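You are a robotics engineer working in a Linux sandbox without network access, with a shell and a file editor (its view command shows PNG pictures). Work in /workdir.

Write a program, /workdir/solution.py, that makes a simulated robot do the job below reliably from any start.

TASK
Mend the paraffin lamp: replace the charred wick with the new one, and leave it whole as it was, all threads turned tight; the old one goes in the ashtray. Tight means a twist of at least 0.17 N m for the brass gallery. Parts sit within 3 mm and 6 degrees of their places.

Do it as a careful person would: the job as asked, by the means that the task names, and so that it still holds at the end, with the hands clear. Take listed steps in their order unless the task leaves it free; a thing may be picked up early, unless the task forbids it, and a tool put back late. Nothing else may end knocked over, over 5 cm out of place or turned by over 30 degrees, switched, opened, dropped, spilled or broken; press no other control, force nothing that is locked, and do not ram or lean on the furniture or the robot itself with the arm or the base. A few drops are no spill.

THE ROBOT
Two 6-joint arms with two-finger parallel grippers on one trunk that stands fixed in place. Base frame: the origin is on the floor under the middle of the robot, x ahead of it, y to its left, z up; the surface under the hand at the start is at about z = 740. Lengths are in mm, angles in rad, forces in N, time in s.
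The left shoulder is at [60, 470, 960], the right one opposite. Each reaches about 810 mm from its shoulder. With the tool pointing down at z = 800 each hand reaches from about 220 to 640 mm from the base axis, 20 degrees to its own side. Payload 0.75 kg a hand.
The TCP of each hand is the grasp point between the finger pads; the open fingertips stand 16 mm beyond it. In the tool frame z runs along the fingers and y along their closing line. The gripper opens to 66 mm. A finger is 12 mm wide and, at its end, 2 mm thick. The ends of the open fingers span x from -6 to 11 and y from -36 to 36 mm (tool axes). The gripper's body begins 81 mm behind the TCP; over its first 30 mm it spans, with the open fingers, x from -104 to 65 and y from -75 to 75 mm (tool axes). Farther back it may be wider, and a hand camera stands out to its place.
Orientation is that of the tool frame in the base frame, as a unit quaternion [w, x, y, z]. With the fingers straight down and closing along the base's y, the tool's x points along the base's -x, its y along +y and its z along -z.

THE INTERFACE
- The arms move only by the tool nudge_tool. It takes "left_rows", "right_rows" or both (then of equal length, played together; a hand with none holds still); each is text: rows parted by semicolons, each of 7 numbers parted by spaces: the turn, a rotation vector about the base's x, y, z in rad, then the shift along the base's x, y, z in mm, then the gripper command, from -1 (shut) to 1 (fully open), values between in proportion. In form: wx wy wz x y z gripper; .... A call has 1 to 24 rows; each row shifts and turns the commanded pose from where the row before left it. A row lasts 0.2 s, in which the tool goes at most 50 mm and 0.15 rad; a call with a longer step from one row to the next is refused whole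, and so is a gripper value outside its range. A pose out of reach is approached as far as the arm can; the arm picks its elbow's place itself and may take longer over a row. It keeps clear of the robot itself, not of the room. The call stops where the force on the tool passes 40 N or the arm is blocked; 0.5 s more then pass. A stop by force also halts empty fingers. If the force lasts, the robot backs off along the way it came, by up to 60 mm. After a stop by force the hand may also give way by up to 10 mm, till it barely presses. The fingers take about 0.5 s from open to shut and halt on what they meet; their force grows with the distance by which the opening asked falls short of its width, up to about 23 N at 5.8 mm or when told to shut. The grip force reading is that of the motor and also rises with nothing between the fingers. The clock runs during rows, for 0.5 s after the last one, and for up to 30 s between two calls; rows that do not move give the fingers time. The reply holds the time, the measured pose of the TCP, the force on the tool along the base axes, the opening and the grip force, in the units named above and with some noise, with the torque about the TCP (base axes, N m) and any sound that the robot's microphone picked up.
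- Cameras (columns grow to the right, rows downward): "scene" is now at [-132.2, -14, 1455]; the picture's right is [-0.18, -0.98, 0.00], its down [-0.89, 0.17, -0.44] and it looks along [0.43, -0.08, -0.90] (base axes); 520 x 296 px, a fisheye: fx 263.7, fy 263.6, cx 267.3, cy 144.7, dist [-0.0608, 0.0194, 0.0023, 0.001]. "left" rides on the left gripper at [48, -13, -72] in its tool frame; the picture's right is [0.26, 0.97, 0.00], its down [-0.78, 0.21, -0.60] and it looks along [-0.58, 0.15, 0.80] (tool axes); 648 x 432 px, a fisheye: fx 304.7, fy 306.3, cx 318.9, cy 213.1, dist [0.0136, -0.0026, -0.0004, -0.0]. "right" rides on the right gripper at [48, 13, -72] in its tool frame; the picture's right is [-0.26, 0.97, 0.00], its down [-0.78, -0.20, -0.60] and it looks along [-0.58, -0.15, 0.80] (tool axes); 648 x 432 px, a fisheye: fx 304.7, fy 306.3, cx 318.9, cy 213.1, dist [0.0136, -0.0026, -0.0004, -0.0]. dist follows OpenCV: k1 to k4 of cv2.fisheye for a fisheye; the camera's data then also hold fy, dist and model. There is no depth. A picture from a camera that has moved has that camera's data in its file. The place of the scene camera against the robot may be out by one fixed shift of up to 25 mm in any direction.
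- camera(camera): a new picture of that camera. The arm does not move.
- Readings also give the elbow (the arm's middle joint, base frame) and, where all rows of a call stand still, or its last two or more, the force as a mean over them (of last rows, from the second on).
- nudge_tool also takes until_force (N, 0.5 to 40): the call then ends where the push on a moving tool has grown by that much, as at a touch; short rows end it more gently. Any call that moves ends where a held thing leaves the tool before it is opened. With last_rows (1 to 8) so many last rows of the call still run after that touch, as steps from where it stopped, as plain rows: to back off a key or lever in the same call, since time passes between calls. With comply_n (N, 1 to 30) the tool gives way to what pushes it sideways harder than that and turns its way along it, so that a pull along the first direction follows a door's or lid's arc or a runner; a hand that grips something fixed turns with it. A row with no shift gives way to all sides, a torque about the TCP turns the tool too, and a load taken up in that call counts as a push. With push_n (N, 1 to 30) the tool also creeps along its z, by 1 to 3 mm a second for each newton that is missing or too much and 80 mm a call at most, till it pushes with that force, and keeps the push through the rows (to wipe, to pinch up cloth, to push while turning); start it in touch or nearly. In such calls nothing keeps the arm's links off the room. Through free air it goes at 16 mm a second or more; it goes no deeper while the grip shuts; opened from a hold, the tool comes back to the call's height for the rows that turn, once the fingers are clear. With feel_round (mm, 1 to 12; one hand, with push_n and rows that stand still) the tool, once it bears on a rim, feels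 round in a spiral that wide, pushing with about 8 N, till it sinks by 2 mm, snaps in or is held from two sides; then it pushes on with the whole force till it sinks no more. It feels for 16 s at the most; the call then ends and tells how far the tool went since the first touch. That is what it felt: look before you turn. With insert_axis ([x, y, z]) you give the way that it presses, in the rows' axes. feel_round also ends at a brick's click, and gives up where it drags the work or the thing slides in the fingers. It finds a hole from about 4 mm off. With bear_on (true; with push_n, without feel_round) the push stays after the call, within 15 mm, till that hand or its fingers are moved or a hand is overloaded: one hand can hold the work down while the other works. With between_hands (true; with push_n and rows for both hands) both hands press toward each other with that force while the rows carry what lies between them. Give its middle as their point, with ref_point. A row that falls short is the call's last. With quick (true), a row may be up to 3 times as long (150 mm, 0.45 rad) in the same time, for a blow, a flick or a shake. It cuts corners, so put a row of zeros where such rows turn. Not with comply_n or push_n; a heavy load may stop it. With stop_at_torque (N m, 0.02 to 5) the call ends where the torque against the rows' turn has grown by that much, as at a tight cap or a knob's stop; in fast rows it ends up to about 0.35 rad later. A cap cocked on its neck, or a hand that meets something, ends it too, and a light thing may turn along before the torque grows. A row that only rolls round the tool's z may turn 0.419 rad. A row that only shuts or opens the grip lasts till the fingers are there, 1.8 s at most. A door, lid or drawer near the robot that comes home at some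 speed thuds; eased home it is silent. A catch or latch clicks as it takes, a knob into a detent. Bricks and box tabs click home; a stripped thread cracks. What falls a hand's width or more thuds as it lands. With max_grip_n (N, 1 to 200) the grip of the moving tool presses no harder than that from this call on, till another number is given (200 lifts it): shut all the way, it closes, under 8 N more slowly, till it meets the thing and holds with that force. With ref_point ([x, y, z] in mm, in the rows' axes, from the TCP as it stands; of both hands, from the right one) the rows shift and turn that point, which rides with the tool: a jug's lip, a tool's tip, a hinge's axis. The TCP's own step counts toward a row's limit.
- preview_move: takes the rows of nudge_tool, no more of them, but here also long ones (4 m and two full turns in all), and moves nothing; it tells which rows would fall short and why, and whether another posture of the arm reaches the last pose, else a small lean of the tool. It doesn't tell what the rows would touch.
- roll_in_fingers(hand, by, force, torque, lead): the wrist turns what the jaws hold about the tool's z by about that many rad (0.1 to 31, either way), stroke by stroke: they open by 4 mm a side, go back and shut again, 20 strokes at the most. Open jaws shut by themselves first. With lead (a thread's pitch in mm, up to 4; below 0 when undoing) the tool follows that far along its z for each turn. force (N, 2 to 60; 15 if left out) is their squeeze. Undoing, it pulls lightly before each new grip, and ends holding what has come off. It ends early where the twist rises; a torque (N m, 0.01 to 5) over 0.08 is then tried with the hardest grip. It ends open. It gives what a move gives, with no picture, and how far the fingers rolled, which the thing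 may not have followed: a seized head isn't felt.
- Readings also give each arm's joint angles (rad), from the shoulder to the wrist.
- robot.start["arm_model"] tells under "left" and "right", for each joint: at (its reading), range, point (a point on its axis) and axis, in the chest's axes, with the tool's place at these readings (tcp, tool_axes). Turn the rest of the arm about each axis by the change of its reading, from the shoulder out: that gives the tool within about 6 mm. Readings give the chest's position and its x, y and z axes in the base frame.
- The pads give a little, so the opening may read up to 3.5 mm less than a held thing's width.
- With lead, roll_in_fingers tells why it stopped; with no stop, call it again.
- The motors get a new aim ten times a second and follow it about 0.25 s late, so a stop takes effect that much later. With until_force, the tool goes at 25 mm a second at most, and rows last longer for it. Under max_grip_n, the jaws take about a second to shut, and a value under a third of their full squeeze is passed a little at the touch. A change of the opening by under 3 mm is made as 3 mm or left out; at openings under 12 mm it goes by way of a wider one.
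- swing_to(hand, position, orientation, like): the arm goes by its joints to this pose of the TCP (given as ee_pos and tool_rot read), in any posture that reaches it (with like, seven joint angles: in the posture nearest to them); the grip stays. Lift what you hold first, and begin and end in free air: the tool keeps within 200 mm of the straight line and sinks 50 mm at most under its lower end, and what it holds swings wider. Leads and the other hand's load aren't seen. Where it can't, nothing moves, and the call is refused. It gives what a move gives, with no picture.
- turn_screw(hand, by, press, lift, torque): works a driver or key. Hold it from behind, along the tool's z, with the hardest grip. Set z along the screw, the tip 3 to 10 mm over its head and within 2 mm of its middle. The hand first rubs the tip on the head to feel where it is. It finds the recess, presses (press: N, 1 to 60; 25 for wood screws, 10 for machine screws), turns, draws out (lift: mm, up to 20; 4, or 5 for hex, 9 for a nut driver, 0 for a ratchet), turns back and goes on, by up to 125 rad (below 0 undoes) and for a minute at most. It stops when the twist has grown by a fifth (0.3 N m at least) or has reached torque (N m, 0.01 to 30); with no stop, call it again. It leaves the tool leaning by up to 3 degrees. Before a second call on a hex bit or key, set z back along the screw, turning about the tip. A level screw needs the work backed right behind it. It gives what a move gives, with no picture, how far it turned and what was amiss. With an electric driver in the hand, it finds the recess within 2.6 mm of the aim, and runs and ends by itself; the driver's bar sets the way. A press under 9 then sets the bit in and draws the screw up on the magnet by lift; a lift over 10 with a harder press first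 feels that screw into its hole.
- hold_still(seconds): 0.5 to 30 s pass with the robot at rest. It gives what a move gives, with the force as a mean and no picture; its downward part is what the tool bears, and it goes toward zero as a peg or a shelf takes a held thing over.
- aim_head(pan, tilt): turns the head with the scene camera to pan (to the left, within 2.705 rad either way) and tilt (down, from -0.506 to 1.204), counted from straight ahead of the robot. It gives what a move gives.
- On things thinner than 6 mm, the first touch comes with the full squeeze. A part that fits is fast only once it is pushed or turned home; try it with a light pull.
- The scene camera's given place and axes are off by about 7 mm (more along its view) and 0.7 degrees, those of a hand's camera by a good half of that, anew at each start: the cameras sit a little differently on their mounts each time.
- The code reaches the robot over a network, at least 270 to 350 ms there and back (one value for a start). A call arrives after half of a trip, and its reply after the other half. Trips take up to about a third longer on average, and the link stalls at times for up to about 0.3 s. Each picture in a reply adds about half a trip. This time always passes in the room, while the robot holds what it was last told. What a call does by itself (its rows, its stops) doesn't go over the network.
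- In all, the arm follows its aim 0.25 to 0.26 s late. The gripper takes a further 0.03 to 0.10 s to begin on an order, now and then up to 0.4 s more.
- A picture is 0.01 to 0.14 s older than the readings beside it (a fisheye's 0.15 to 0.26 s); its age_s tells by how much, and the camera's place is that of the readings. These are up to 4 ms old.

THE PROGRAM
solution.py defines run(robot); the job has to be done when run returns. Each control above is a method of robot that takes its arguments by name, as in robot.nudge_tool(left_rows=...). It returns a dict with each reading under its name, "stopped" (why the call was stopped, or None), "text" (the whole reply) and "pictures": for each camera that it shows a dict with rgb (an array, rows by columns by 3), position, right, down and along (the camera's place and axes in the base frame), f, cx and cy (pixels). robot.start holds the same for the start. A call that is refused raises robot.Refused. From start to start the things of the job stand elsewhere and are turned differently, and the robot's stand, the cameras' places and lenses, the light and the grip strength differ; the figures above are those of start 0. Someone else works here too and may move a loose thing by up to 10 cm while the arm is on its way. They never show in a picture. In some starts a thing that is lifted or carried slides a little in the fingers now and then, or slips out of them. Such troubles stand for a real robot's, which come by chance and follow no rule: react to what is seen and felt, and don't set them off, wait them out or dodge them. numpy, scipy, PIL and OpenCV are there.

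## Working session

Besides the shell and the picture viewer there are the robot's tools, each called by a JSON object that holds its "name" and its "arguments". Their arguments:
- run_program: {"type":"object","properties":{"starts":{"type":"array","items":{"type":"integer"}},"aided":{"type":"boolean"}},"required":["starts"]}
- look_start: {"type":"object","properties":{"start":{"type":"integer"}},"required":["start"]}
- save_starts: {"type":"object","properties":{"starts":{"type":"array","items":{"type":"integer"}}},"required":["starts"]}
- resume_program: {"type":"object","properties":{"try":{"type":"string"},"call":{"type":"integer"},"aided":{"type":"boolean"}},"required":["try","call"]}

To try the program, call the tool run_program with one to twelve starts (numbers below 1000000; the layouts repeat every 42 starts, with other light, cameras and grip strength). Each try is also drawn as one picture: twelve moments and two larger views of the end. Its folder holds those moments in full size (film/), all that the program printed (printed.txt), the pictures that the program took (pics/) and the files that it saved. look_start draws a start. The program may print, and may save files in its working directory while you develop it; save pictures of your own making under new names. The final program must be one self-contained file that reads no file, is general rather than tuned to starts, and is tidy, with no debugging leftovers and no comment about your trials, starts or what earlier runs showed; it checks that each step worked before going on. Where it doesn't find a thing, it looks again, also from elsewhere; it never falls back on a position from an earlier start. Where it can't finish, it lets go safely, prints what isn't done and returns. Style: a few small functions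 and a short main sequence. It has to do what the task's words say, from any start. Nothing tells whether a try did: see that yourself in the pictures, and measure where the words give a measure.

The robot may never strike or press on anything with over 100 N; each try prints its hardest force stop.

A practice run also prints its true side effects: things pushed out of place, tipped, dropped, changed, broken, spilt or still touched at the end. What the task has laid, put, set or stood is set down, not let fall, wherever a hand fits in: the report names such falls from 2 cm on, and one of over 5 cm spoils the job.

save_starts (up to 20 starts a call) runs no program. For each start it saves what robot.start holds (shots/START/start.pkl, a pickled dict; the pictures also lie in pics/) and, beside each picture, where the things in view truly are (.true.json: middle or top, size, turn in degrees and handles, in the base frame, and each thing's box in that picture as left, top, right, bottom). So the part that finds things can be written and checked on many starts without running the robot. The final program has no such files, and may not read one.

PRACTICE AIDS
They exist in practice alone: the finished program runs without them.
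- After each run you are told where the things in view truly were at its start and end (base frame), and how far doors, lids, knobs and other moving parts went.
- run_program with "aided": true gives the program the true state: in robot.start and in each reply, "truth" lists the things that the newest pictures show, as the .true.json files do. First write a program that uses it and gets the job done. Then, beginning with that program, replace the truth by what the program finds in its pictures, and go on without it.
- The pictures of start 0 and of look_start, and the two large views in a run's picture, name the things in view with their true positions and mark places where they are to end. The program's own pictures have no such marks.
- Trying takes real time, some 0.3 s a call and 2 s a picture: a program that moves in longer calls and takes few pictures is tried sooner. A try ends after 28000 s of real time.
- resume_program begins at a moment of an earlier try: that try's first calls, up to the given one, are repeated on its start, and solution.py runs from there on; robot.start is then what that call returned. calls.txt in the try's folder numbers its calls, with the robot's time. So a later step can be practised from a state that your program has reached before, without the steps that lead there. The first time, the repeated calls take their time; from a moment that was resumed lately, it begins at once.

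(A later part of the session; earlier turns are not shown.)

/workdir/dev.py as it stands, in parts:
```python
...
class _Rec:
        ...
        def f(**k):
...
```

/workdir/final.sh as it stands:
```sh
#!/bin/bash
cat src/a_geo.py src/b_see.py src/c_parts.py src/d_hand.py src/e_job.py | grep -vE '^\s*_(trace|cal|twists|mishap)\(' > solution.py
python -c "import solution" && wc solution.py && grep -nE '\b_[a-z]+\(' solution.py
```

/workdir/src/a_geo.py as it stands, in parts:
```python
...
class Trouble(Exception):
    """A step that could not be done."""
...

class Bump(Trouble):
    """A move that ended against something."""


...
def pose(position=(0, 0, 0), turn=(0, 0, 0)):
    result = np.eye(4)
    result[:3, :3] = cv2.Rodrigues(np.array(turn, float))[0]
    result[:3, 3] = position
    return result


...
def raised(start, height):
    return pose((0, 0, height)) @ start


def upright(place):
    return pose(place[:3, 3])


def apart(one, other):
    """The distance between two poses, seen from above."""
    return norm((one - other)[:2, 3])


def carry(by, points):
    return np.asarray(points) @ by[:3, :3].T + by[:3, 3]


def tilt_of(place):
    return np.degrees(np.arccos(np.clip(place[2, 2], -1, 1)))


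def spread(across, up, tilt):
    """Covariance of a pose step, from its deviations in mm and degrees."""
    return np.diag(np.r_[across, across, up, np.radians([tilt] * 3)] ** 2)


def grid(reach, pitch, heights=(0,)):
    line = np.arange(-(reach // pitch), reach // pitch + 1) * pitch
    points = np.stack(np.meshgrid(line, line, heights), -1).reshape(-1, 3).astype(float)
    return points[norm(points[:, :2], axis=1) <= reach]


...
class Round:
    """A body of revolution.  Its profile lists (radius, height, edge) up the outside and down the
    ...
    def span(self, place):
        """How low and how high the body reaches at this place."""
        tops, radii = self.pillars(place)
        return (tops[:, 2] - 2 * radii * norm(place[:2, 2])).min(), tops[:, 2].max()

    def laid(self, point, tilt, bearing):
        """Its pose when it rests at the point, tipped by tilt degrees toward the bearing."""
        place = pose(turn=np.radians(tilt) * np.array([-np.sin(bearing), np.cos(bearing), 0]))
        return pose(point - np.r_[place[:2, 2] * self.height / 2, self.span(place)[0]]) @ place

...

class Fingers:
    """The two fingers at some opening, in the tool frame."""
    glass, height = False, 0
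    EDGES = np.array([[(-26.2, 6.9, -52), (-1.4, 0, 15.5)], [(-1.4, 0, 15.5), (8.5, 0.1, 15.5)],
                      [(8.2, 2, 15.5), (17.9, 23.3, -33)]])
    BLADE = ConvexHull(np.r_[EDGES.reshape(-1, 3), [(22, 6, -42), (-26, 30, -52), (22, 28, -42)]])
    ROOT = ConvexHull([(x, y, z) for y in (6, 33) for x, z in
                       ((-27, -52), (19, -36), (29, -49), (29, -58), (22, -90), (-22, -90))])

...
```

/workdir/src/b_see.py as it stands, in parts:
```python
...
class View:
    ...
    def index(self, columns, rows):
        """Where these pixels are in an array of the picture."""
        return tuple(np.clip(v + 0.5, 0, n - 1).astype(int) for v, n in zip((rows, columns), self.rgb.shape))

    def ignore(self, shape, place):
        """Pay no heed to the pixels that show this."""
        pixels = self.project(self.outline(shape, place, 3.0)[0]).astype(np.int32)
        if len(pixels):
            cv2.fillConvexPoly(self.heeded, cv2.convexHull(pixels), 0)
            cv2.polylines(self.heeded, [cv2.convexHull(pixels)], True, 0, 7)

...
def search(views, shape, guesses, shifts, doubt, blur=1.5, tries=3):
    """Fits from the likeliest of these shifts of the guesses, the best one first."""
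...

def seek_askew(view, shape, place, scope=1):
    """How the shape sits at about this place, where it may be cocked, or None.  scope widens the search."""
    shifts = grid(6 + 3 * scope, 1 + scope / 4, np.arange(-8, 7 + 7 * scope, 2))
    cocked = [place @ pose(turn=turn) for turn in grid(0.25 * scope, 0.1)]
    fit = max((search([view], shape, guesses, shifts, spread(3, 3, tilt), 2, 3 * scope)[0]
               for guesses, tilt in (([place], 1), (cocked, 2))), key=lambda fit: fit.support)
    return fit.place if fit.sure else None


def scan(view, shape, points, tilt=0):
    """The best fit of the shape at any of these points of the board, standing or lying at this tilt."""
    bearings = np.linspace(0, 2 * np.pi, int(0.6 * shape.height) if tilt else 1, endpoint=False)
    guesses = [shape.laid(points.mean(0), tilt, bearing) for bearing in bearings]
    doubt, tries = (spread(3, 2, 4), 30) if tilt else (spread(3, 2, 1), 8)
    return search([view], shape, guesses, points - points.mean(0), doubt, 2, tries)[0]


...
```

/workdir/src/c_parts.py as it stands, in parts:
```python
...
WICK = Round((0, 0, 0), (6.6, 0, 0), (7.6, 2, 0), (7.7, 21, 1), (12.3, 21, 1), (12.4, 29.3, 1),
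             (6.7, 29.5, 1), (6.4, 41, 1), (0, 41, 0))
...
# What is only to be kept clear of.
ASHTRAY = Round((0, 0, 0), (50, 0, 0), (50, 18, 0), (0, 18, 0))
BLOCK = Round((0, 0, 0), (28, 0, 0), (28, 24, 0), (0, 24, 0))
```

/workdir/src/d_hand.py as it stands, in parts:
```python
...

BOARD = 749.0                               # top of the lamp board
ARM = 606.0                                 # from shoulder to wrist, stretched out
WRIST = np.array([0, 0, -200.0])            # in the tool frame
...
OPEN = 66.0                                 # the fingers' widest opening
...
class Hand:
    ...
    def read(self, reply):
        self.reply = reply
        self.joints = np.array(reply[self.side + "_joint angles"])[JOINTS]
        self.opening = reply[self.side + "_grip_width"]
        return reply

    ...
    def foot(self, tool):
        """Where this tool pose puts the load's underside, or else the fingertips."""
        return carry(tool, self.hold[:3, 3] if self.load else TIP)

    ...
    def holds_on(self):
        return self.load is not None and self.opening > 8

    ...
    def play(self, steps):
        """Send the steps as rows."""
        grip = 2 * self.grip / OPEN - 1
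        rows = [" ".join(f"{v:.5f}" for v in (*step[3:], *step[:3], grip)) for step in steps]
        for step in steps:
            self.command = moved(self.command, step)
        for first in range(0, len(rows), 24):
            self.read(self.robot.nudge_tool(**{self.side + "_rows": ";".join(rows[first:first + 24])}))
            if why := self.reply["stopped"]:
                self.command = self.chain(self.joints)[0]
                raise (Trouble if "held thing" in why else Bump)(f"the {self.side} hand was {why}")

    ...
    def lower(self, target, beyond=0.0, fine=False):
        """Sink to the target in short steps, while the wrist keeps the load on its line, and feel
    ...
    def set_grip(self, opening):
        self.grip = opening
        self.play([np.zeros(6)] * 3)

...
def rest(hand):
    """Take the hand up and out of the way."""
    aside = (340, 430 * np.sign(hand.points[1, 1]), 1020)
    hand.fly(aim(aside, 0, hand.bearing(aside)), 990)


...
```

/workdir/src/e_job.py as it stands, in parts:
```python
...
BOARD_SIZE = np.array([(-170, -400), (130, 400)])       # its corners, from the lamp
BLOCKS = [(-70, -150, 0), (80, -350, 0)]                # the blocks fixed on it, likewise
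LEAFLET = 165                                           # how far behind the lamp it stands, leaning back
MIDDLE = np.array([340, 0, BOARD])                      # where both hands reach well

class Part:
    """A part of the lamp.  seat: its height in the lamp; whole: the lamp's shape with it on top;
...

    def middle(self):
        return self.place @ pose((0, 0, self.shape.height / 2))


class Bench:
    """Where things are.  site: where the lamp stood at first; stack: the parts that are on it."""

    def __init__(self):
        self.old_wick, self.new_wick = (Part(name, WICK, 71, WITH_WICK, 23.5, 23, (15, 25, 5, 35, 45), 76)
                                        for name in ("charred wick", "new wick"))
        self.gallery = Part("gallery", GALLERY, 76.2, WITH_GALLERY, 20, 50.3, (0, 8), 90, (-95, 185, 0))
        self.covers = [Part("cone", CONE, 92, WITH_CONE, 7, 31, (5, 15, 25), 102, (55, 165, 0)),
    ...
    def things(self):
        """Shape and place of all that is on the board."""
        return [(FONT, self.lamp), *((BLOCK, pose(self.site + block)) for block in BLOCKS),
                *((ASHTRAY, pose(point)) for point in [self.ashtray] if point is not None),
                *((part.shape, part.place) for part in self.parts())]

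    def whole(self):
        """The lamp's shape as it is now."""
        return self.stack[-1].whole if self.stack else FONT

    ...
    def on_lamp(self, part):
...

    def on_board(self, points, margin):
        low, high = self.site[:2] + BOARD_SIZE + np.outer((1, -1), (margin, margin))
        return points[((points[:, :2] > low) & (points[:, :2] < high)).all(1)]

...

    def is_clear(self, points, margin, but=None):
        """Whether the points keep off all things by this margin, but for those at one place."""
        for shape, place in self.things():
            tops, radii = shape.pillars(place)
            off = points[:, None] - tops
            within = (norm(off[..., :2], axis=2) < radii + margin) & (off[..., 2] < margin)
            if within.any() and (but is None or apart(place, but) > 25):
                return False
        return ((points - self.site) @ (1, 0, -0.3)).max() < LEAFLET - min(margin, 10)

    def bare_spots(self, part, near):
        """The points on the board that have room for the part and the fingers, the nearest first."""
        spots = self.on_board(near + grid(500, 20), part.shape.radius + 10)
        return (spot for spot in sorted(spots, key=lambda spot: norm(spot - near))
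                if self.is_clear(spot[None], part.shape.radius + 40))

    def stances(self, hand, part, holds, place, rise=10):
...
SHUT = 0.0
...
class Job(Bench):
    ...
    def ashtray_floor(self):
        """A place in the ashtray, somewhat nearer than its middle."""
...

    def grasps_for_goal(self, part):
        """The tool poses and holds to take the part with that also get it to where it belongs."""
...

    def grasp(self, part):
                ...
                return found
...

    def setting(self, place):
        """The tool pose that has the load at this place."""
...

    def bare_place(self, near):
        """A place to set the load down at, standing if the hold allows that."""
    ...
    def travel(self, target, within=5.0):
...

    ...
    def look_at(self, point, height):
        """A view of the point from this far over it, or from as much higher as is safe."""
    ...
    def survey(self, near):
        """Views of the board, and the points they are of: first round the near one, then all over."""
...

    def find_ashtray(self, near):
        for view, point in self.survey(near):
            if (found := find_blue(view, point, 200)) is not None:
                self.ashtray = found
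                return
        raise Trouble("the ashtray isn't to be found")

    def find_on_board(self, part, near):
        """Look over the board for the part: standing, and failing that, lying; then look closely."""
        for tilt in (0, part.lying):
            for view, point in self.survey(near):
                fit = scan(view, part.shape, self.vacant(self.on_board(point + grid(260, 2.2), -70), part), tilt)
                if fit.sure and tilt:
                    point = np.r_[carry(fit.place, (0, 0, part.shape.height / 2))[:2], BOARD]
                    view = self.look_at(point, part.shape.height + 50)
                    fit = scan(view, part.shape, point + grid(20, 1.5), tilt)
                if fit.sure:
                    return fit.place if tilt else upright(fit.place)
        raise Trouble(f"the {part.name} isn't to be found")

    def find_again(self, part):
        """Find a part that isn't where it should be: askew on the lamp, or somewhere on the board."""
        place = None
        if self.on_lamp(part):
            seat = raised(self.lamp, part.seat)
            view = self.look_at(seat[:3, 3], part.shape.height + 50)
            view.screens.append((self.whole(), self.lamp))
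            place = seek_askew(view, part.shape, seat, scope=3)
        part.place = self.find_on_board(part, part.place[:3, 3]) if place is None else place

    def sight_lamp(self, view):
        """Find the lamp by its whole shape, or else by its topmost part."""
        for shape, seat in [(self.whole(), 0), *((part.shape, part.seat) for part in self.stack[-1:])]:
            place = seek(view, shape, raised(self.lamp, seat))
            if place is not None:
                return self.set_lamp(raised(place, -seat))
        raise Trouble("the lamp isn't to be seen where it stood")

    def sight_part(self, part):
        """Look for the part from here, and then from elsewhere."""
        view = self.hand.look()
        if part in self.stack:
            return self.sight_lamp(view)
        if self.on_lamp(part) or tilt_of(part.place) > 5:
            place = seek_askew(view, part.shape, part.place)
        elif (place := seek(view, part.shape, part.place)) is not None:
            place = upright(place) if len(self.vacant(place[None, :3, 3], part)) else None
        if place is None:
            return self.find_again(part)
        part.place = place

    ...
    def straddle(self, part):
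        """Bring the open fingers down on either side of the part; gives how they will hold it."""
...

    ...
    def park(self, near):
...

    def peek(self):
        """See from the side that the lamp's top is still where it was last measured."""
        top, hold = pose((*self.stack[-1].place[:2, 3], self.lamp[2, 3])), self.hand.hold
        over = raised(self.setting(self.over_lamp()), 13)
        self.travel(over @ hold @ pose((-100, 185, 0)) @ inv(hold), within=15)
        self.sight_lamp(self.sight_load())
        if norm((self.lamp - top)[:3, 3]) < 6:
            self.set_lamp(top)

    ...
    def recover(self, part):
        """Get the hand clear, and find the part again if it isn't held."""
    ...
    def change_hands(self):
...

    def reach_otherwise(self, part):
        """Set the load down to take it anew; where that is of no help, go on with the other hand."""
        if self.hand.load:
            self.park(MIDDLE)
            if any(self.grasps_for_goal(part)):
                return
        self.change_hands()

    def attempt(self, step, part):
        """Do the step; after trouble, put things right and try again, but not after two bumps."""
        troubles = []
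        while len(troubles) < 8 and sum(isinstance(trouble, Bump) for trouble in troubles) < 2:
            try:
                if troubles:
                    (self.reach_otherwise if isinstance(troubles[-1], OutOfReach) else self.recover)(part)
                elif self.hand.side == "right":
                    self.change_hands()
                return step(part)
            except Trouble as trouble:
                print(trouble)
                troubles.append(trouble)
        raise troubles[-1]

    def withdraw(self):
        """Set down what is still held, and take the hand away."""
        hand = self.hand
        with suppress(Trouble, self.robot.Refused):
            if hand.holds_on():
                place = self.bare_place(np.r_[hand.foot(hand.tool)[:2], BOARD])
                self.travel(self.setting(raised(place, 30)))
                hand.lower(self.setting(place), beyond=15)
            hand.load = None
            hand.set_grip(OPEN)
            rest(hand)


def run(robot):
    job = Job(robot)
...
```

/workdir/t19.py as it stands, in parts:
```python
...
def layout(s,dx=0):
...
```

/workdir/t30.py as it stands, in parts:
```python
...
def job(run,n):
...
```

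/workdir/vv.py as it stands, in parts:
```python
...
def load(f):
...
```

View /workdir/v/a.png

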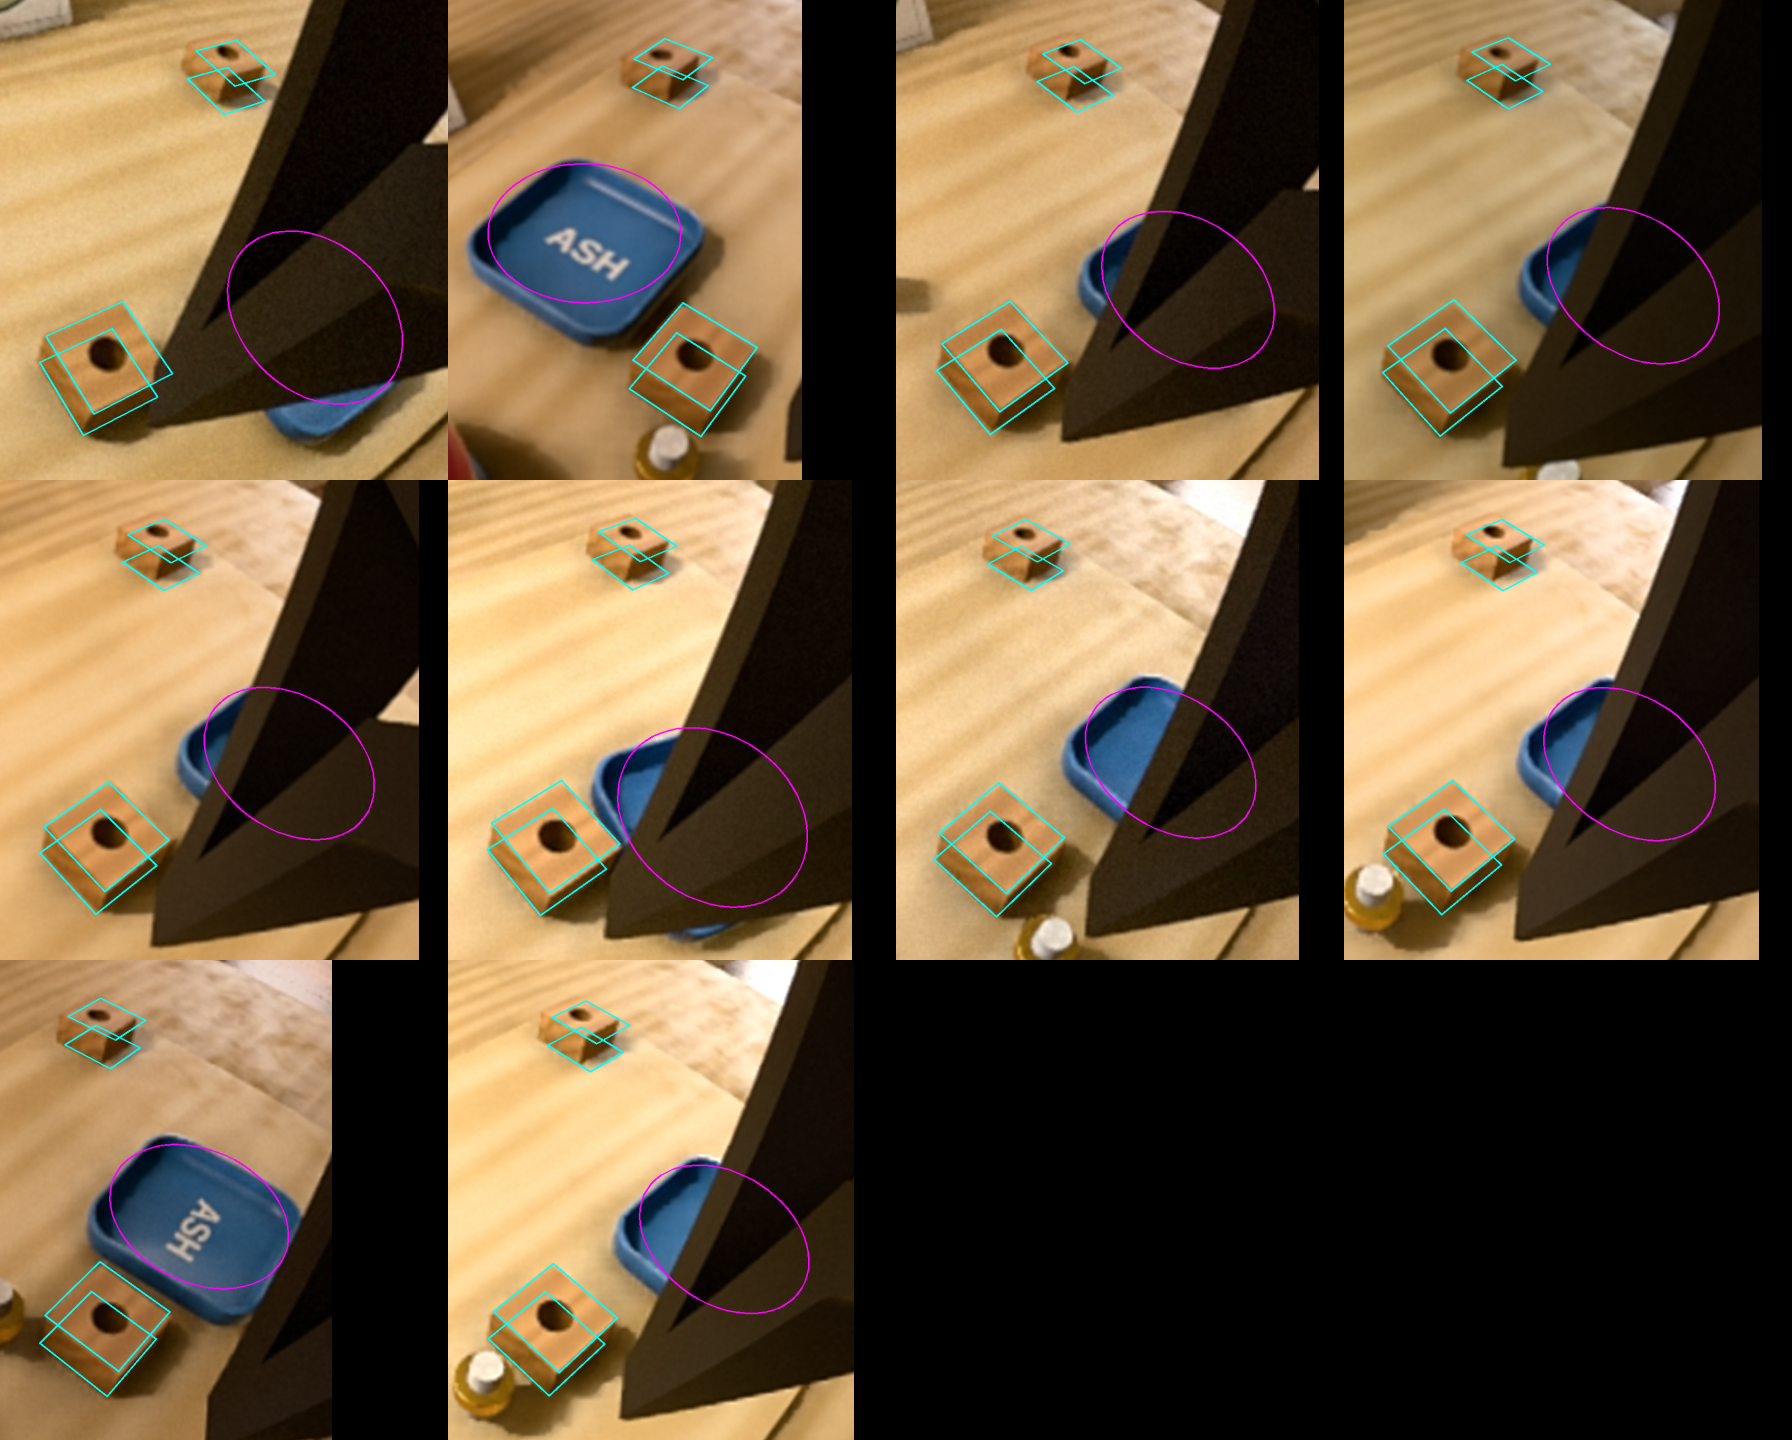

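```bash
cd /workdir && python - <<'E'
p='src/e_job.py'; s=open(p).read()
s=s.replace('''BLOCKS = [(-70, -150, 0), (80, -350, 0)]                # the blocks fixed on it, likewise
''','''POSTS = [(x + dx, y + dy, 0) for x, y in ((-60, -150), (80, -340))      # these make up the two square
         for dx, dy in product((-10, 10), repeat=2)]                    # blocks that are fixed on it
''')
s=s.replace('''*((BLOCK, pose(self.site + block)) for block in BLOCKS),''','''*((POST, pose(self.site + post)) for post in POSTS),''')
s=s.replace('''apart(place, but) > 25):''','''apart(place, but) > min(shape.radius, 25)):''')
open(p,'w').write(s)
p='src/c_parts.py'; s=open(p).read()
s=s.replace('''BLOCK = Round((0, 0, 0), (28, 0, 0), (28, 24, 0), (0, 24, 0))''','''POST = Round((0, 0, 0), (12, 0, 0), (12, 24, 0), (0, 24, 0))''')
s=s.replace('''ASHTRAY = Round((0, 0, 0), (50, 0, 0), (50, 18, 0), (0, 18, 0))''','''ASHTRAY = Round((0, 0, 0), (53, 0, 0), (53, 18, 0), (0, 18, 0))''')
open(p,'w').write(s)
E
cat > t38.py <<'E'
from t19 import *
import collections
rng=np.random.default_rng(0); C=collections.Counter(); t0=time.time()
OP=float(sys.argv[1]) if len(sys.argv)>1 else 42
for s in range(42):
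    j=layout(s)
    for p in j.covers: p.place=pose(j.site+p.spot)
    j.stack=[]; j.screwed=False; j.old_wick.place=j.ashtray_floor(); p=j.new_wick; start=p.place[:3,3].copy(); p.opening=OP
    for k in range(6):
        # slide from the start till something is hit
        a=rng.uniform(0,6.3); d=rng.uniform(55,100); b=a+rng.choice([0,np.pi])+rng.normal()*.6
        def free(pl):
            ax=carry(pl,[(0,0,z) for z in (2,10,21,29,40)]); r=np.array([7.6,7.6,12.4,12.4,6.4])
            q=np.abs(ax[:,:2]-j.site[:2]-(-60,-150))-20
            return (norm(q.clip(0),axis=1)>r).all() and (norm(ax[:,:2]-j.ashtray[:2],axis=1)>53+r).all() and (norm(ax[:,:2]-j.site[:2],axis=1)>56+r).all()
        pl=None
        for dd in np.arange(10,d,2):
            c=WICK.laid(start+dd*np.array([np.cos(a),np.sin(a),0]),76,b)
            if not free(c) or not len(j.on_board(c[None,:3,3],0)): break
            pl=c
        if pl is None: continue
        p.place=pl; r=''
        for h in range(2):
            try:
                t,hold=j.grasp(p); r=j.hand.side+(' direct' if any(j.grasps_for_goal(p)) else ' relay')+(' tilted' if abs(t[2,1])>.12 else '')
            except OutOfReach: pass
            j.hand,j.other=j.other,j.hand
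            if r:
                if not h: j.hand,j.other=j.other,j.hand
                break
        C[r or 'none']+=1
        if not r: print(s,(p.middle()[:2,3]-j.site[:2]).round(),round(np.degrees(b)%360),'ash',apart(p.middle(),pose(j.ashtray)).round(),'font',apart(p.middle(),j.lamp).round(),'block',norm(p.middle()[:2,3]-j.site[:2]-(-60,-150)).round())
print(C,time.time()-t0)
E
python t38.py
```

```text
1 [ -95. -109.] 256 ash 151.0 font 145.0 block 54.0
4 [63. 42.] 351 ash 316.0 font 76.0 block 228.0
4 [109.  35.] 196 ash 334.0 font 115.0 block 251.0
4 [147.  13.] 335 ash 341.0 font 148.0 block 264.0
4 [110.  19.] 201 ash 321.0 font 111.0 block 240.0
4 [130.  -5.] 273 ash 316.0 font 130.0 block 240.0
4 [128. -68.] 284 ash 271.0 font 145.0 block 205.0
5 [-159. -256.] 98 ash 69.0 font 301.0 block 145.0
5 [-161. -227.] 267 ash 78.0 font 278.0 block 127.0
5 [-106. -195.] 204 ash 67.0 font 222.0 block 64.0
5 [-100. -151.] 51 ash 109.0 font 181.0 block 40.0
6 [  70. -205.] 325 ash 170.0 font 216.0 block 141.0
6 [ -34. -198.] 176 ash 74.0 font 200.0 block 54.0
6 [ -32. -219.] 274 ash 68.0 font 221.0 block 74.0
6 [ -37. -185.] 211 ash 79.0 font 188.0 block 41.0
7 [  60. -183.] 113 ash 190.0 font 193.0 block 124.0
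7 [  65. -161.] 129 ash 200.0 font 173.0 block 125.0
7 [  7. -69.] 354 ash 198.0 font 69.0 block 105.0
8 [ -4. -79.] 116 ash 200.0 font 79.0 block 90.0
8 [ 69. -60.] 72 ash 256.0 font 91.0 block 157.0
8 [-59. -68.] 341 ash 194.0 font 90.0 block 82.0
9 [ -88. -115.] 249 ash 145.0 font 145.0 block 45.0
10 [ -93. -162.] 111 ash 99.0 font 187.0 block 35.0
11 [-64. -51.] 108 ash 183.0 font 83.0 block 99.0
12 [-138. -207.] 262 ash 72.0 font 249.0 block 97.0
13 [ -26. -159.] 290 ash 85.0 font 161.0 block 35.0
13 [ -70. -111.] 318 ash 133.0 font 131.0 block 40.0
13 [ 56. -75.] 5 ash 196.0 font 94.0 block 138.0
14 [ -59. -100.] 189 ash 129.0 font 116.0 block 50.0
14 [-127. -160.] 250 ash 72.0 font 204.0 block 68.0
15 [-50. -64.] 30 ash 200.0 font 81.0 block 87.0
15 [ -96. -131.] 293 ash 129.0 font 162.0 block 40.0
15 [ -95. -121.] 11 ash 139.0 font 154.0 block 45.0
16 [ 119. -124.] 353 ash 253.0 font 172.0 block 181.0
16 [ -26. -161.] 258 ash 105.0 font 163.0 block 36.0
16 [  87. -158.] 327 ash 212.0 font 180.0 block 147.0
16 [ 77. -79.] 287 ash 235.0 font 111.0 block 154.0
17 [ -52. -109.] 312 ash 156.0 font 121.0 block 42.0
17 [-15. -79.] 60 ash 196.0 font 80.0 block 84.0
19 [-27. -69.] 116 ash 174.0 font 74.0 block 87.0
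21 [ 15. -77.] 65 ash 211.0 font 78.0 block 105.0
21 [-15. -92.] 130 ash 184.0 font 93.0 block 73.0
21 [ -40. -214.] 102 ash 68.0 font 217.0 block 67.0
22 [-72.  19.] 43 ash 226.0 font 74.0 block 169.0
22 [-77.  -5.] 81 ash 202.0 font 78.0 block 146.0
24 [ -94. -171.] 299 ash 96.0 font 195.0 block 40.0
24 [ -92. -203.] 278 ash 72.0 font 223.0 block 62.0
24 [-100. -133.] 33 ash 131.0 font 166.0 block 43.0
25 [ -62. -115.] 341 ash 148.0 font 131.0 block 35.0
25 [ -75. -111.] 227 ash 150.0 font 134.0 block 42.0
26 [-73. -12.] 56 ash 202.0 font 74.0 block 139.0
27 [-103. -195.] 26 ash 66.0 font 221.0 block 62.0
28 [114. -36.] 142 ash 303.0 font 119.0 block 208.0
28 [57. 59.] 291 ash 351.0 font 82.0 block 239.0
28 [148. -25.] 25 ash 335.0 font 150.0 block 243.0
29 [-20. -90.] 83 ash 172.0 font 92.0 block 73.0
29 [-38. -72.] 89 ash 177.0 font 81.0 block 81.0
29 [ 78. -62.] 78 ash 261.0 font 100.0 block 164.0
29 [ 79. -67.] 183 ash 257.0 font 104.0 block 162.0
29 [  76. -151.] 132 ash 214.0 font 170.0 block 136.0
30 [ -2. -74.] 141 ash 206.0 font 74.0 block 96.0
30 [  25. -157.] 356 ash 154.0 font 159.0 block 85.0
31 [-59. -47.] 347 ash 184.0 font 75.0 block 104.0
32 [ -41. -206.] 267 ash 73.0 font 210.0 block 59.0
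34 [ -2. -80.] 114 ash 167.0 font 81.0 block 90.0
34 [  11. -202.] 105 ash 66.0 font 202.0 block 88.0
34 [  -1. -184.] 282 ash 71.0 font 184.0 block 68.0
36 [ -28. -170.] 41 ash 103.0 font 172.0 block 38.0
37 [ 107. -102.] 174 ash 216.0 font 147.0 block 174.0
37 [-30. -68.] 110 ash 178.0 font 75.0 block 87.0
37 [ 84. -67.] 168 ash 226.0 font 107.0 block 166.0
37 [-20. -78.] 279 ash 171.0 font 80.0 block 83.0
37 [ 103. -110.] 300 ash 208.0 font 151.0 block 168.0
38 [ 35. -64.] 57 ash 184.0 font 73.0 block 128.0
38 [ -15. -156.] 199 ash 79.0 font 157.0 block 46.0
38 [ 90. -98.] 329 ash 188.0 font 133.0 block 158.0
39 [-58. -56.] 60 ash 174.0 font 81.0 block 94.0
39 [ -94. -129.] 274 ash 119.0 font 160.0 block 40.0
39 [-69. -24.] 73 ash 207.0 font 73.0 block 126.0
40 [ -2. -89.] 16 ash 170.0 font 89.0 block 84.0
Counter({'left direct': 97, 'none': 80, 'left relay': 30, 'right direct': 25, 'right relay': 4}) 40.89513611793518
```

```bash
cd /workdir && python - <<'E'
p='src/b_see.py'; s=open(p).read()
a=s.index('def seek_askew'); b=s.index('def scan(')
s=s[:a]+'''def seek_askew(view, shape, place, scope=1, sink=9):
    """How the shape sits at about this place, where it may be cocked, or None.  scope widens the
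    search; the shape can't be more than sink mm lower."""
    shifts = grid(6 + 3 * scope, 1 + scope / 4, np.arange(1 - sink, 7 + 7 * scope, 2))
    cocked = [place @ pose(turn=turn) for turn in grid(0.25 * scope, 0.1)]
    fits = [fit for guesses, tilt in (([place], 1), (cocked, 2))
            for fit in search([view], shape, guesses, shifts, spread(3, 3, tilt), 2, 3 * scope)
            if fit.sure and fit.place[2, 3] > place[2, 3] - sink]
    return max(fits, key=lambda fit: fit.support).place if fits else None


'''+s[b:]
open(p,'w').write(s)

p='src/a_geo.py'; s=open(p).read()
s=s.replace('''class Bump(Trouble):
    """A move that ended against something."""
''','''class Grave(Trouble):
    """A move that ended against something, or a thing that is nowhere to be found."""
''')
s=s.replace('''class Fingers:''','''def cylinder(radius, height):
    return Round((0, 0, 0), (radius, 0, 0), (radius, height, 0), (0, height, 0))


class Fingers:''')
open(p,'w').write(s)

p='src/c_parts.py'; s=open(p).read()
a=s.index('ASHTRAY = ')
s=s[:a]+'ASHTRAY, POST = cylinder(53, 18), cylinder(12, 24)\n\n\n'
open(p,'w').write(s)

p='src/d_hand.py'; s=open(p).read()
s=s.replace('else Bump)','else Grave)')
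s=s.replace('''BOARD = 749.0                               # top of the lamp board
''','''TABLE, BOARD = 740.0, 749.0                 # heights of the table and of the lamp board on it
''')
open(p,'w').write(s)

p='src/e_job.py'; s=open(p).read()
s=s.replace('''    def middle(self):
        return self.place @ pose((0, 0, self.shape.height / 2))
''','''    def middle(self):
        return self.place @ pose((0, 0, self.shape.height / 2))

    def heap(self):
        """A stand-in for the part as it lies, that can be pinched from any side."""
        low, high = self.shape.span(self.place)
        radius = norm(self.shape.profile[:, :2] - (0, self.shape.height / 2), axis=1).max()
        heap = Part(self.name, cylinder(radius, high - low), self.seat, None, 6, None, (5, 15, 25, 35, 45), 0)
        heap.place, heap.opening = pose((*self.middle()[:2, 3], low)), 2 * radius + 10
        return heap
''')
a=s.index('    def on_board(self'); b=s.index('    def is_clear(')
s=s[:a]+'''    def on_board(self, points, margin=0):
        low, high = self.site[:2] + BOARD_SIZE + np.outer((1, -1), (margin, margin))
        return ((points[:, :2] > low) & (points[:, :2] < high)).all(1)

    def others(self, part):
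        """The things that are not this part, nor what it belongs in."""
        return [(shape, place) for shape, place in self.things()
                if place is not part.place and not (shape is ASHTRAY and part is self.old_wick)]

    def vacant(self, points, part):
        """Those of the points at which the part may be, each put on the board or the table."""
        for shape, place in self.others(part):
            points = points[norm(points[:, :2] - place[:2, 3], axis=1) > shape.radius + 3]
        return np.c_[points[:, :2], np.where(self.on_board(points), BOARD, TABLE)][self.on_board(points, -70)]

'''+s[b:]
s=s.replace('''apart(place, but) > min(shape.radius, 25)):''','''shape is POST or apart(place, but) > 25):''')
s=s.replace('''        spots = self.on_board(near + grid(500, 20), part.shape.radius + 10)
        return (spot for spot in sorted(spots, key=lambda spot: norm(spot - near))
                if self.is_clear(spot[None], part.shape.radius + 40))
''','''        spots = sorted(near + grid(500, 20), key=lambda spot: norm(spot - near))
        return (spot for spot in spots if self.on_board(spot[None], part.shape.radius + 10)
                and self.is_clear(spot[None], part.shape.radius + 40))
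''')
s=s.replace('''raise Trouble("the ashtray isn't to be found")''','''raise Grave("the ashtray isn't to be found")''')
a=s.index('    def find_on_board('); b=s.index('    def sight_lamp(')
s=s[:a]+'''    def find_on_board(self, part, near):
        """Look over the board for the part; where it seems to lie on its side, look closely."""
        for view, point in self.survey(near):
            for shape, place in self.others(part):
                view.ignore(shape, place)
            points = self.vacant(point + grid(260, 2.2), part)
            if (fit := scan(view, part.shape, points)).sure:
                return upright(fit.place)
            if (fit := scan(view, part.shape, points, part.lying)).support > 0.3:
                point = carry(fit.place, (0, 0, part.shape.height / 2))
                points = self.vacant(point + grid(20, 1.5), part)
                if len(points) and (fit := scan(self.look_at(point, 75), part.shape, points, part.lying)).sure:
                    return fit.place
        raise Grave(f"the {part.name} isn't to be found")

    def seek_on_lamp(self, view, part):
        """How a part that is loose on the lamp sits there, or None."""
        view.screens.append((self.whole(), self.lamp))
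        return seek_askew(view, part.shape, raised(self.lamp, part.seat), scope=3, sink=3)

    def find_again(self, part):
        """Find a part that isn't where it should be: askew on the lamp, or somewhere on the board."""
        place = None
        if self.on_lamp(part):
            place = self.seek_on_lamp(self.look_at(self.lamp[:3, 3] + (0, 0, part.seat), part.shape.height + 50), part)
        part.place = self.find_on_board(part, part.place[:3, 3]) if place is None else place

'''+s[b:]
s=s.replace('''        if self.on_lamp(part) or tilt_of(part.place) > 5:
            place = seek_askew''','''        if self.on_lamp(part):
            place = self.seek_on_lamp(view, part)
        elif tilt_of(part.place) > 5:
            place = seek_askew''')
s=s.replace('''    def peek(self):''','''    def unload(self, near):
        """Set the load down by feel alone; gives its place."""
        place = self.bare_place(near)
        self.travel(self.setting(raised(place, 30)))
        self.hand.lower(self.setting(place), beyond=15)
        self.hand.load = None
        self.hand.set_grip(OPEN)
        return place

    def peek(self):''')
a=s.index('    def reach_otherwise('); b=s.index('            try:\n                if troubles')
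s=s[:a]+'''    def bring_out(self, part, heap):
        """Pinch a part that lies awkwardly as best one can, and lay it where there is more room."""
        hand = self.hand
        hand.grip = heap.opening
        hand.hold, hand.load = self.straddle(heap), heap
        hand.set_grip(SHUT)
        if hand.holds_on():
            part.place = self.unload(MIDDLE)
        self.recover(part)

    def reach_otherwise(self, part):
        """Move the part to where it can be taken anew; failing that, go on with the other hand."""
        if self.hand.load:
            self.park(MIDDLE)
            if any(self.grasps_for_goal(part)):
                return
        elif tilt_of(part.place) > 60 and (heap := part.heap()).opening <= OPEN:
            with suppress(OutOfReach):
                return self.bring_out(part, heap)
        self.change_hands()

    def attempt(self, step, part):
        """Do the step; after trouble, put things right and try again, but not after two grave ones."""
        troubles = []
        while len(troubles) < 10 and sum(isinstance(trouble, Grave) for trouble in troubles) < 2:
'''+s[b:]
a=s.index('            if hand.holds_on():\n                place = self.bare_place(np.r_'); b=s.index('            rest(hand)\n\n\ndef run')
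s=s[:a]+'''            if hand.holds_on():
                self.unload(np.r_[hand.foot(hand.tool)[:2], BOARD])
            hand.load = None
            hand.set_grip(OPEN)
'''+s[b:]
open(p,'w').write(s)
E
sed -i 's/not len(j.on_board(c\[None,:3,3\],0))/not j.on_board(c[None,:3,3])[0]/' t38.py
python - <<'E'
s=open('/workdir/t38.py').read()
a=s.index("        for h in range(2):"); b=s.index("        C[r or 'none']")
s=s[:a]+'''        def can(f,*a):
            try: f(*a); return True
            except OutOfReach: return False
        H=j.hand,j.other
        for j.hand,j.other in (H,H[::-1]):
            if can(j.grasp,p): r=j.hand.side+(' direct' if any(j.grasps_for_goal(p)) else ' relay'); break
            hp=p.heap()
            if can(j.grasp,hp):
                r=j.hand.side+' pinch'; j.hand.hold=j.grasp(hp)[1]; j.hand.load=hp; q=j.bare_place(eval(sys.argv[2]) if len(sys.argv)>2 else MIDDLE); j.hand.load=None
                j.hand,j.other=H
                p.place=WICK.laid(q[:3,3],76,rng.uniform(0,6.3)); C['then '+('none' if not can(j.grasp,p) else 'direct' if any(j.grasps_for_goal(p)) else 'relay')]+=1; p.place=pl
                break
        j.hand,j.other=H
'''+s[b:]
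open('/workdir/t38.py','w').write(s)
E
python t38.py 42 & python t38.py 42 'j.site+(-100,90,0)' | tail -1; wait
```

```text
Counter({'left direct': 108, 'left pinch': 64, 'then direct': 59, 'left relay': 31, 'then relay': 21, 'right pinch': 16, 'right direct': 7, 'none': 3}) 39.285728216171265
4 [ 86. -30.] 77 ash 268.0 font 91.0 block 189.0
28 [ 75. -22.] 198 ash 289.0 font 78.0 block 185.0
28 [ 80. -12.] 328 ash 301.0 font 81.0 block 197.0
Counter({'left direct': 108, 'left pinch': 64, 'then direct': 53, 'left relay': 31, 'then relay': 23, 'right pinch': 16, 'right direct': 7, 'then none': 4, 'none': 3}) 39.8736846446991
```

```bash
cd /workdir && sed -i 's/part.place = self.unload(MIDDLE)/part.place = self.unload(self.site + BESIDE)/' src/e_job.py && python - <<'E'
p='/workdir/src/e_job.py'; s=open(p).read()
s=s.replace('''MIDDLE = np.array''','''BESIDE = (-100, 90, 0)                                  # from the lamp, where there is room to work
MIDDLE = np.array''')
open(p,'w').write(s)
E
cat > t39.py <<'E'
from vv import fits
from t30 import *
import re
np.set_printoptions(precision=1)
for st in sys.argv[1:]:
    run=f'runs/029_start{st}'; S=pickle.load(open(run+'/states.pkl','rb')); L=open(run+'/trace.txt').read().split('\n'); truth={}; seen=set()
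    for i,l in enumerate(L):
        m=re.search(r'truth (.*) \[(.*)\] yaw \S+ tilt (\S+)',l)
        if m: truth[m[1]]=(np.array(eval(m[2])),m[3])
        m=re.search(r'\[(\d+)\] MISHAP',l)
        if m:
            n=int(m[1]); j=job(run,max(k for k in S if k<=n))
            F=[re.search(r'\[(\d+)\] fit (\w+)',x) for x in L[i:i+12]]; F=sorted({(int(f[1]),f[2]) for f in F if f})[:2]
            for k,name in F:
                if name not in ('WICK','CONE','GALLERY','CHIMNEY','SHADE'): continue
                p=[p for p in (j.old_wick,*j.covers) if p.shape is globals()[name]][0]; w=fits(run,name,k)[0]
                if apart(w.d['guesses'][0],j.lamp)>30: continue
                j.stack=[q for q in j.stack if q is not p]; w.screens=w.screens[:1]; t=time.time(); pl=j.seek_on_lamp(w,p)
                T=[v for a,v in truth.items() if a.endswith(p.name)][0]
                print(st,k,name,None if pl is None else (carry(pl,(0,0,p.shape.height/2))-j.lamp[:3,3],'%.0f'%tilt_of(pl)),'true',T[0]-truth['lamp font'][0]*(1,1,0)-(0,0,749),T[1],'%.0fs'%(time.time()-t))
E
python t39.py 1 3 8 9 10 > /tmp/a & python t39.py 14 15 17 19 22 25 > /tmp/b; wait; cat /tmp/a /tmp/b | sed 's/array//'
```

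```text
1 34 SHADE (([ -1.2,   2.4, 165.2]), '0') true [  0.   2. 166.] 0 5s
1 36 SHADE (([ -0.6,   2.5, 165.6]), '0') true [  0.   2. 166.] 0 6s
1 124 GALLERY (([-0.9, -0.3, 98.3]), '1') true [ 0.  0. 98.] 0 3s
1 126 GALLERY (([ 0.2, -0.6, 98.7]), '1') true [ 0.  0. 98.] 0 5s
1 173 CONE (([  2.8,  -8. , 107.3]), '21') true [  4.  -8. 110.] 20 2s
1 175 CONE (([  2.4,  -7.3, 109.3]), '21') true [  4.  -8. 110.] 20 3s
3 34 SHADE (([  0.7,  -2.4, 166.7]), '0') true [  0.  -1. 166.] 0 6s
3 37 SHADE (([  0.8,  -2.5, 166.3]), '0') true [  0.  -1. 166.] 0 6s
3 81 CHIMNEY (([ -9.7,   8. , 156.6]), '24') true [-12.  12. 157.] 21 3s
3 83 CHIMNEY (([-11.1,  12.9, 155.7]), '20') true [-12.  12. 157.] 21 4s
3 173 CONE (([  0.2,  -0.4, 102.8]), '1') true [  0.   0. 105.] 0 2s
3 175 CONE (([  0.6,  -0.4, 102.5]), '2') true [  0.   0. 105.] 0 3s
3 190 CONE (([ -0.1,  -0.6, 103.4]), '7') true [ -1.  -1. 105.] 0 2s
3 192 CONE (([ -1. ,  -0.8, 103.2]), '1') true [ -1.  -1. 105.] 0 3s
3 207 CONE (([ -0.7,  -0.6, 103.2]), '2') true [ -1.  -1. 105.] 0 3s
3 209 CONE (([ -1.1,  -0.9, 103.2]), '1') true [ -1.  -1. 105.] 0 3s
3 224 CONE (([  0.8,  -0.1, 103.1]), '4') true [  0.   0. 105.] 0 2s
3 226 CONE (([  1.6,   0.6, 103.4]), '2') true [  0.   0. 105.] 0 3s
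3 269 WICK (([-0.3, -3.2, 91.6]), '0') true [ 0.  0. 91.] 0 2s
3 271 WICK (([ 1.1, -1.5, 92.3]), '0') true [ 0.  0. 91.] 0 2s
8 131 CONE (([  2.8,  -9.1, 107.1]), '22') true [  1.  -8. 110.] 19 2s
8 133 CONE (([  1.3,  -8.1, 110.2]), '19') true [  1.  -8. 110.] 19 3s
8 212 WICK None true [ -98. -241.   24.] 0 2s
9 61 CHIMNEY (([ -0.7,   0.8, 152.1]), '0') true [ -1.   0. 154.] 0 4s
9 63 CHIMNEY (([ -0.4,   1.7, 152.7]), '0') true [ -1.   0. 154.] 0 5s
9 124 GALLERY (([-0.7, -0.3, 97.1]), '1') true [ 0.  0. 98.] 0 4s
9 126 GALLERY (([ 0.1, -0.5, 98.1]), '1') true [ 0.  0. 98.] 0 6s
9 205 WICK (([ 0.9, -0.4, 88.7]), '0') true [ 1.  1. 91.] 0 2s
9 207 WICK (([ 1.2, -0.1, 90.7]), '0') true [ 1.  1. 91.] 0 2s
10 109 GALLERY (([ 5.1,  5.9, 99.4]), '0') true [ 0.  0. 98.] 0 4s
10 111 GALLERY (([ 3.2,  5.6, 98.9]), '1') true [ 0.  0. 98.] 0 5s
10 158 CONE (([  1.6,  -0.1, 102.6]), '3') true [  0.   0. 105.] 0 3s
10 160 CONE (([  1.4,   1.5, 103.3]), '2') true [  0.   0. 105.] 0 3s
10 175 CONE (([ -0.9,   0. , 105.8]), '0') true [ -1.  -2. 105.] 0 2s
10 177 CONE (([ -1.5,   0.2, 103.3]), '1') true [ -1.  -2. 105.] 0 3s
10 192 CONE (([  0.7,  -1.1, 103.3]), '1') true [  0.  -2. 105.] 0 3s
10 194 CONE (([  0.1,  -1.3, 103.8]), '1') true [  0.  -2. 105.] 0 3s
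10 241 WICK (([ 1.7,  0.9, 90.4]), '0') true [ 0. -1. 91.] 0 2s
10 243 WICK (([ 2.1,  0.4, 90.6]), '0') true [ 0. -1. 91.] 0 2s
14 62 CHIMNEY (([  0.2,   0.1, 153. ]), '0') true [  0.   0. 154.] 0 3s
14 64 CHIMNEY (([  0.6,   0.2, 153.5]), '0') true [  0.   0. 154.] 0 4s
14 150 CONE (([ -0.1,  -0.3, 104.7]), '1') true [  0.   0. 105.] 0 2s
14 153 CONE (([  0.2,   0.5, 104.9]), '0') true [  0.   0. 105.] 0 3s
14 168 CONE (([ -0.9,  -1.3, 104.2]), '1') true [ -1.  -1. 105.] 0 2s
14 170 CONE (([ -1.3,  -1. , 104.1]), '0') true [ -1.  -1. 105.] 0 3s
14 185 CONE (([  0.2,  -1.9, 104.1]), '1') true [ -1.  -1. 105.] 0 2s
14 187 CONE (([ -0.7,  -1.7, 104.9]), '1') true [ -1.  -1. 105.] 0 3s
14 202 CONE (([ -0.8,   0.1, 106.5]), '1') true [ -1.  -1. 105.] 0 2s
14 204 CONE (([ -0.9,  -0.6, 105. ]), '0') true [ -1.  -1. 105.] 0 3s
15 108 GALLERY (([ 0.9,  1.2, 97.8]), '0') true [ 0.  0. 98.] 0 3s
15 111 GALLERY (([ 0.1,  1. , 98. ]), '0') true [ 0.  0. 98.] 0 5s
15 186 WICK (([ 0.9, -0.6, 89.8]), '0') true [ 1.  0. 91.] 0 1s
15 188 WICK (([ 0.7, -0.1, 90.6]), '1') true [ 1.  0. 91.] 0 2s
17 34 SHADE (([  1.3,  -1.3, 165.3]), '0') true [  0.  -1. 166.] 0 6s
17 36 SHADE (([  1. ,  -1.3, 165.7]), '0') true [  0.  -1. 166.] 0 7s
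17 79 CHIMNEY (([ -0.2,  -0.1, 153.5]), '0') true [  0.   0. 154.] 0 4s
17 81 CHIMNEY (([  0.7,  -0.1, 153.4]), '0') true [  0.   0. 154.] 0 5s
17 142 GALLERY (([-0.8, -0.2, 97.5]), '0') true [ 0.  0. 98.] 0 3s
17 144 GALLERY (([-0.9,  0.5, 98.7]), '0') true [ 0.  0. 98.] 0 5s
17 188 CONE (([ -2. ,   2.4, 105.2]), '0') true [  0.   1. 105.] 0 2s
17 190 CONE (([ -0.5,   2.5, 103.1]), '2') true [  0.   1. 105.] 0 3s
17 236 WICK (([10.7,  5. , 98.9]), '42') true [  7.   7. 102.] 51 2s
17 238 WICK (([  9.1,   4. , 103.5]), '42') true [  7.   7. 102.] 51 2s
19 62 CHIMNEY (([  4.2,  14.9, 156.1]), '18') true [  4.  14. 157.] 18 4s
19 64 CHIMNEY (([  6.3,  15.4, 157.2]), '18') true [  4.  14. 157.] 18 4s
19 152 CONE (([  1.1,   2. , 102.9]), '3') true [  0.   2. 105.] 0 2s
19 154 CONE (([ -0.4,   2.2, 105.3]), '1') true [  0.   2. 105.] 0 3s
19 198 WICK (([ 0.2, -0.1, 91.4]), '0') true [-1.  0. 91.] 0 2s
19 200 WICK (([ 0.4,  0.8, 91.6]), '1') true [-1.  0. 91.] 0 2s
22 34 SHADE (([  1.6,  -0.9, 165.8]), '0') true [  1.   0. 166.] 0 6s
22 37 SHADE (([  1.4,  -0.4, 166.4]), '0') true [  1.   0. 166.] 0 7s
22 81 CHIMNEY (([ -1. ,   1.3, 154.3]), '0') true [  0.   0. 154.] 0 4s
22 83 CHIMNEY (([  0.1,   1.3, 153.6]), '0') true [  0.   0. 154.] 0 5s
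25 35 SHADE (([ -1.6,  -1.8, 165.8]), '0') true [ -2.   0. 166.] 0 6s
25 37 SHADE (([ -0.8,  -0.8, 167.2]), '0') true [ -2.   0. 166.] 0 7s
25 124 GALLERY (([-0.5, -0.7, 97.8]), '1') true [ 0.  0. 98.] 0 4s
25 126 GALLERY (([-0.1, -0.1, 98.1]), '0') true [ 0.  0. 98.] 0 5s
25 173 CONE (([  2.1,  -2.4, 102.7]), '4') true [  0.   0. 105.] 0 3s
25 175 CONE (([  1.3,  -0.4, 104.8]), '2') true [  0.   0. 105.] 0 3s
25 221 WICK (([ 1.1, -0. , 90.5]), '0') true [ 1.  0. 91.] 0 2s
25 223 WICK (([ 1.3,  0.5, 91.3]), '0') true [ 1.  0. 91.] 0 2s
```

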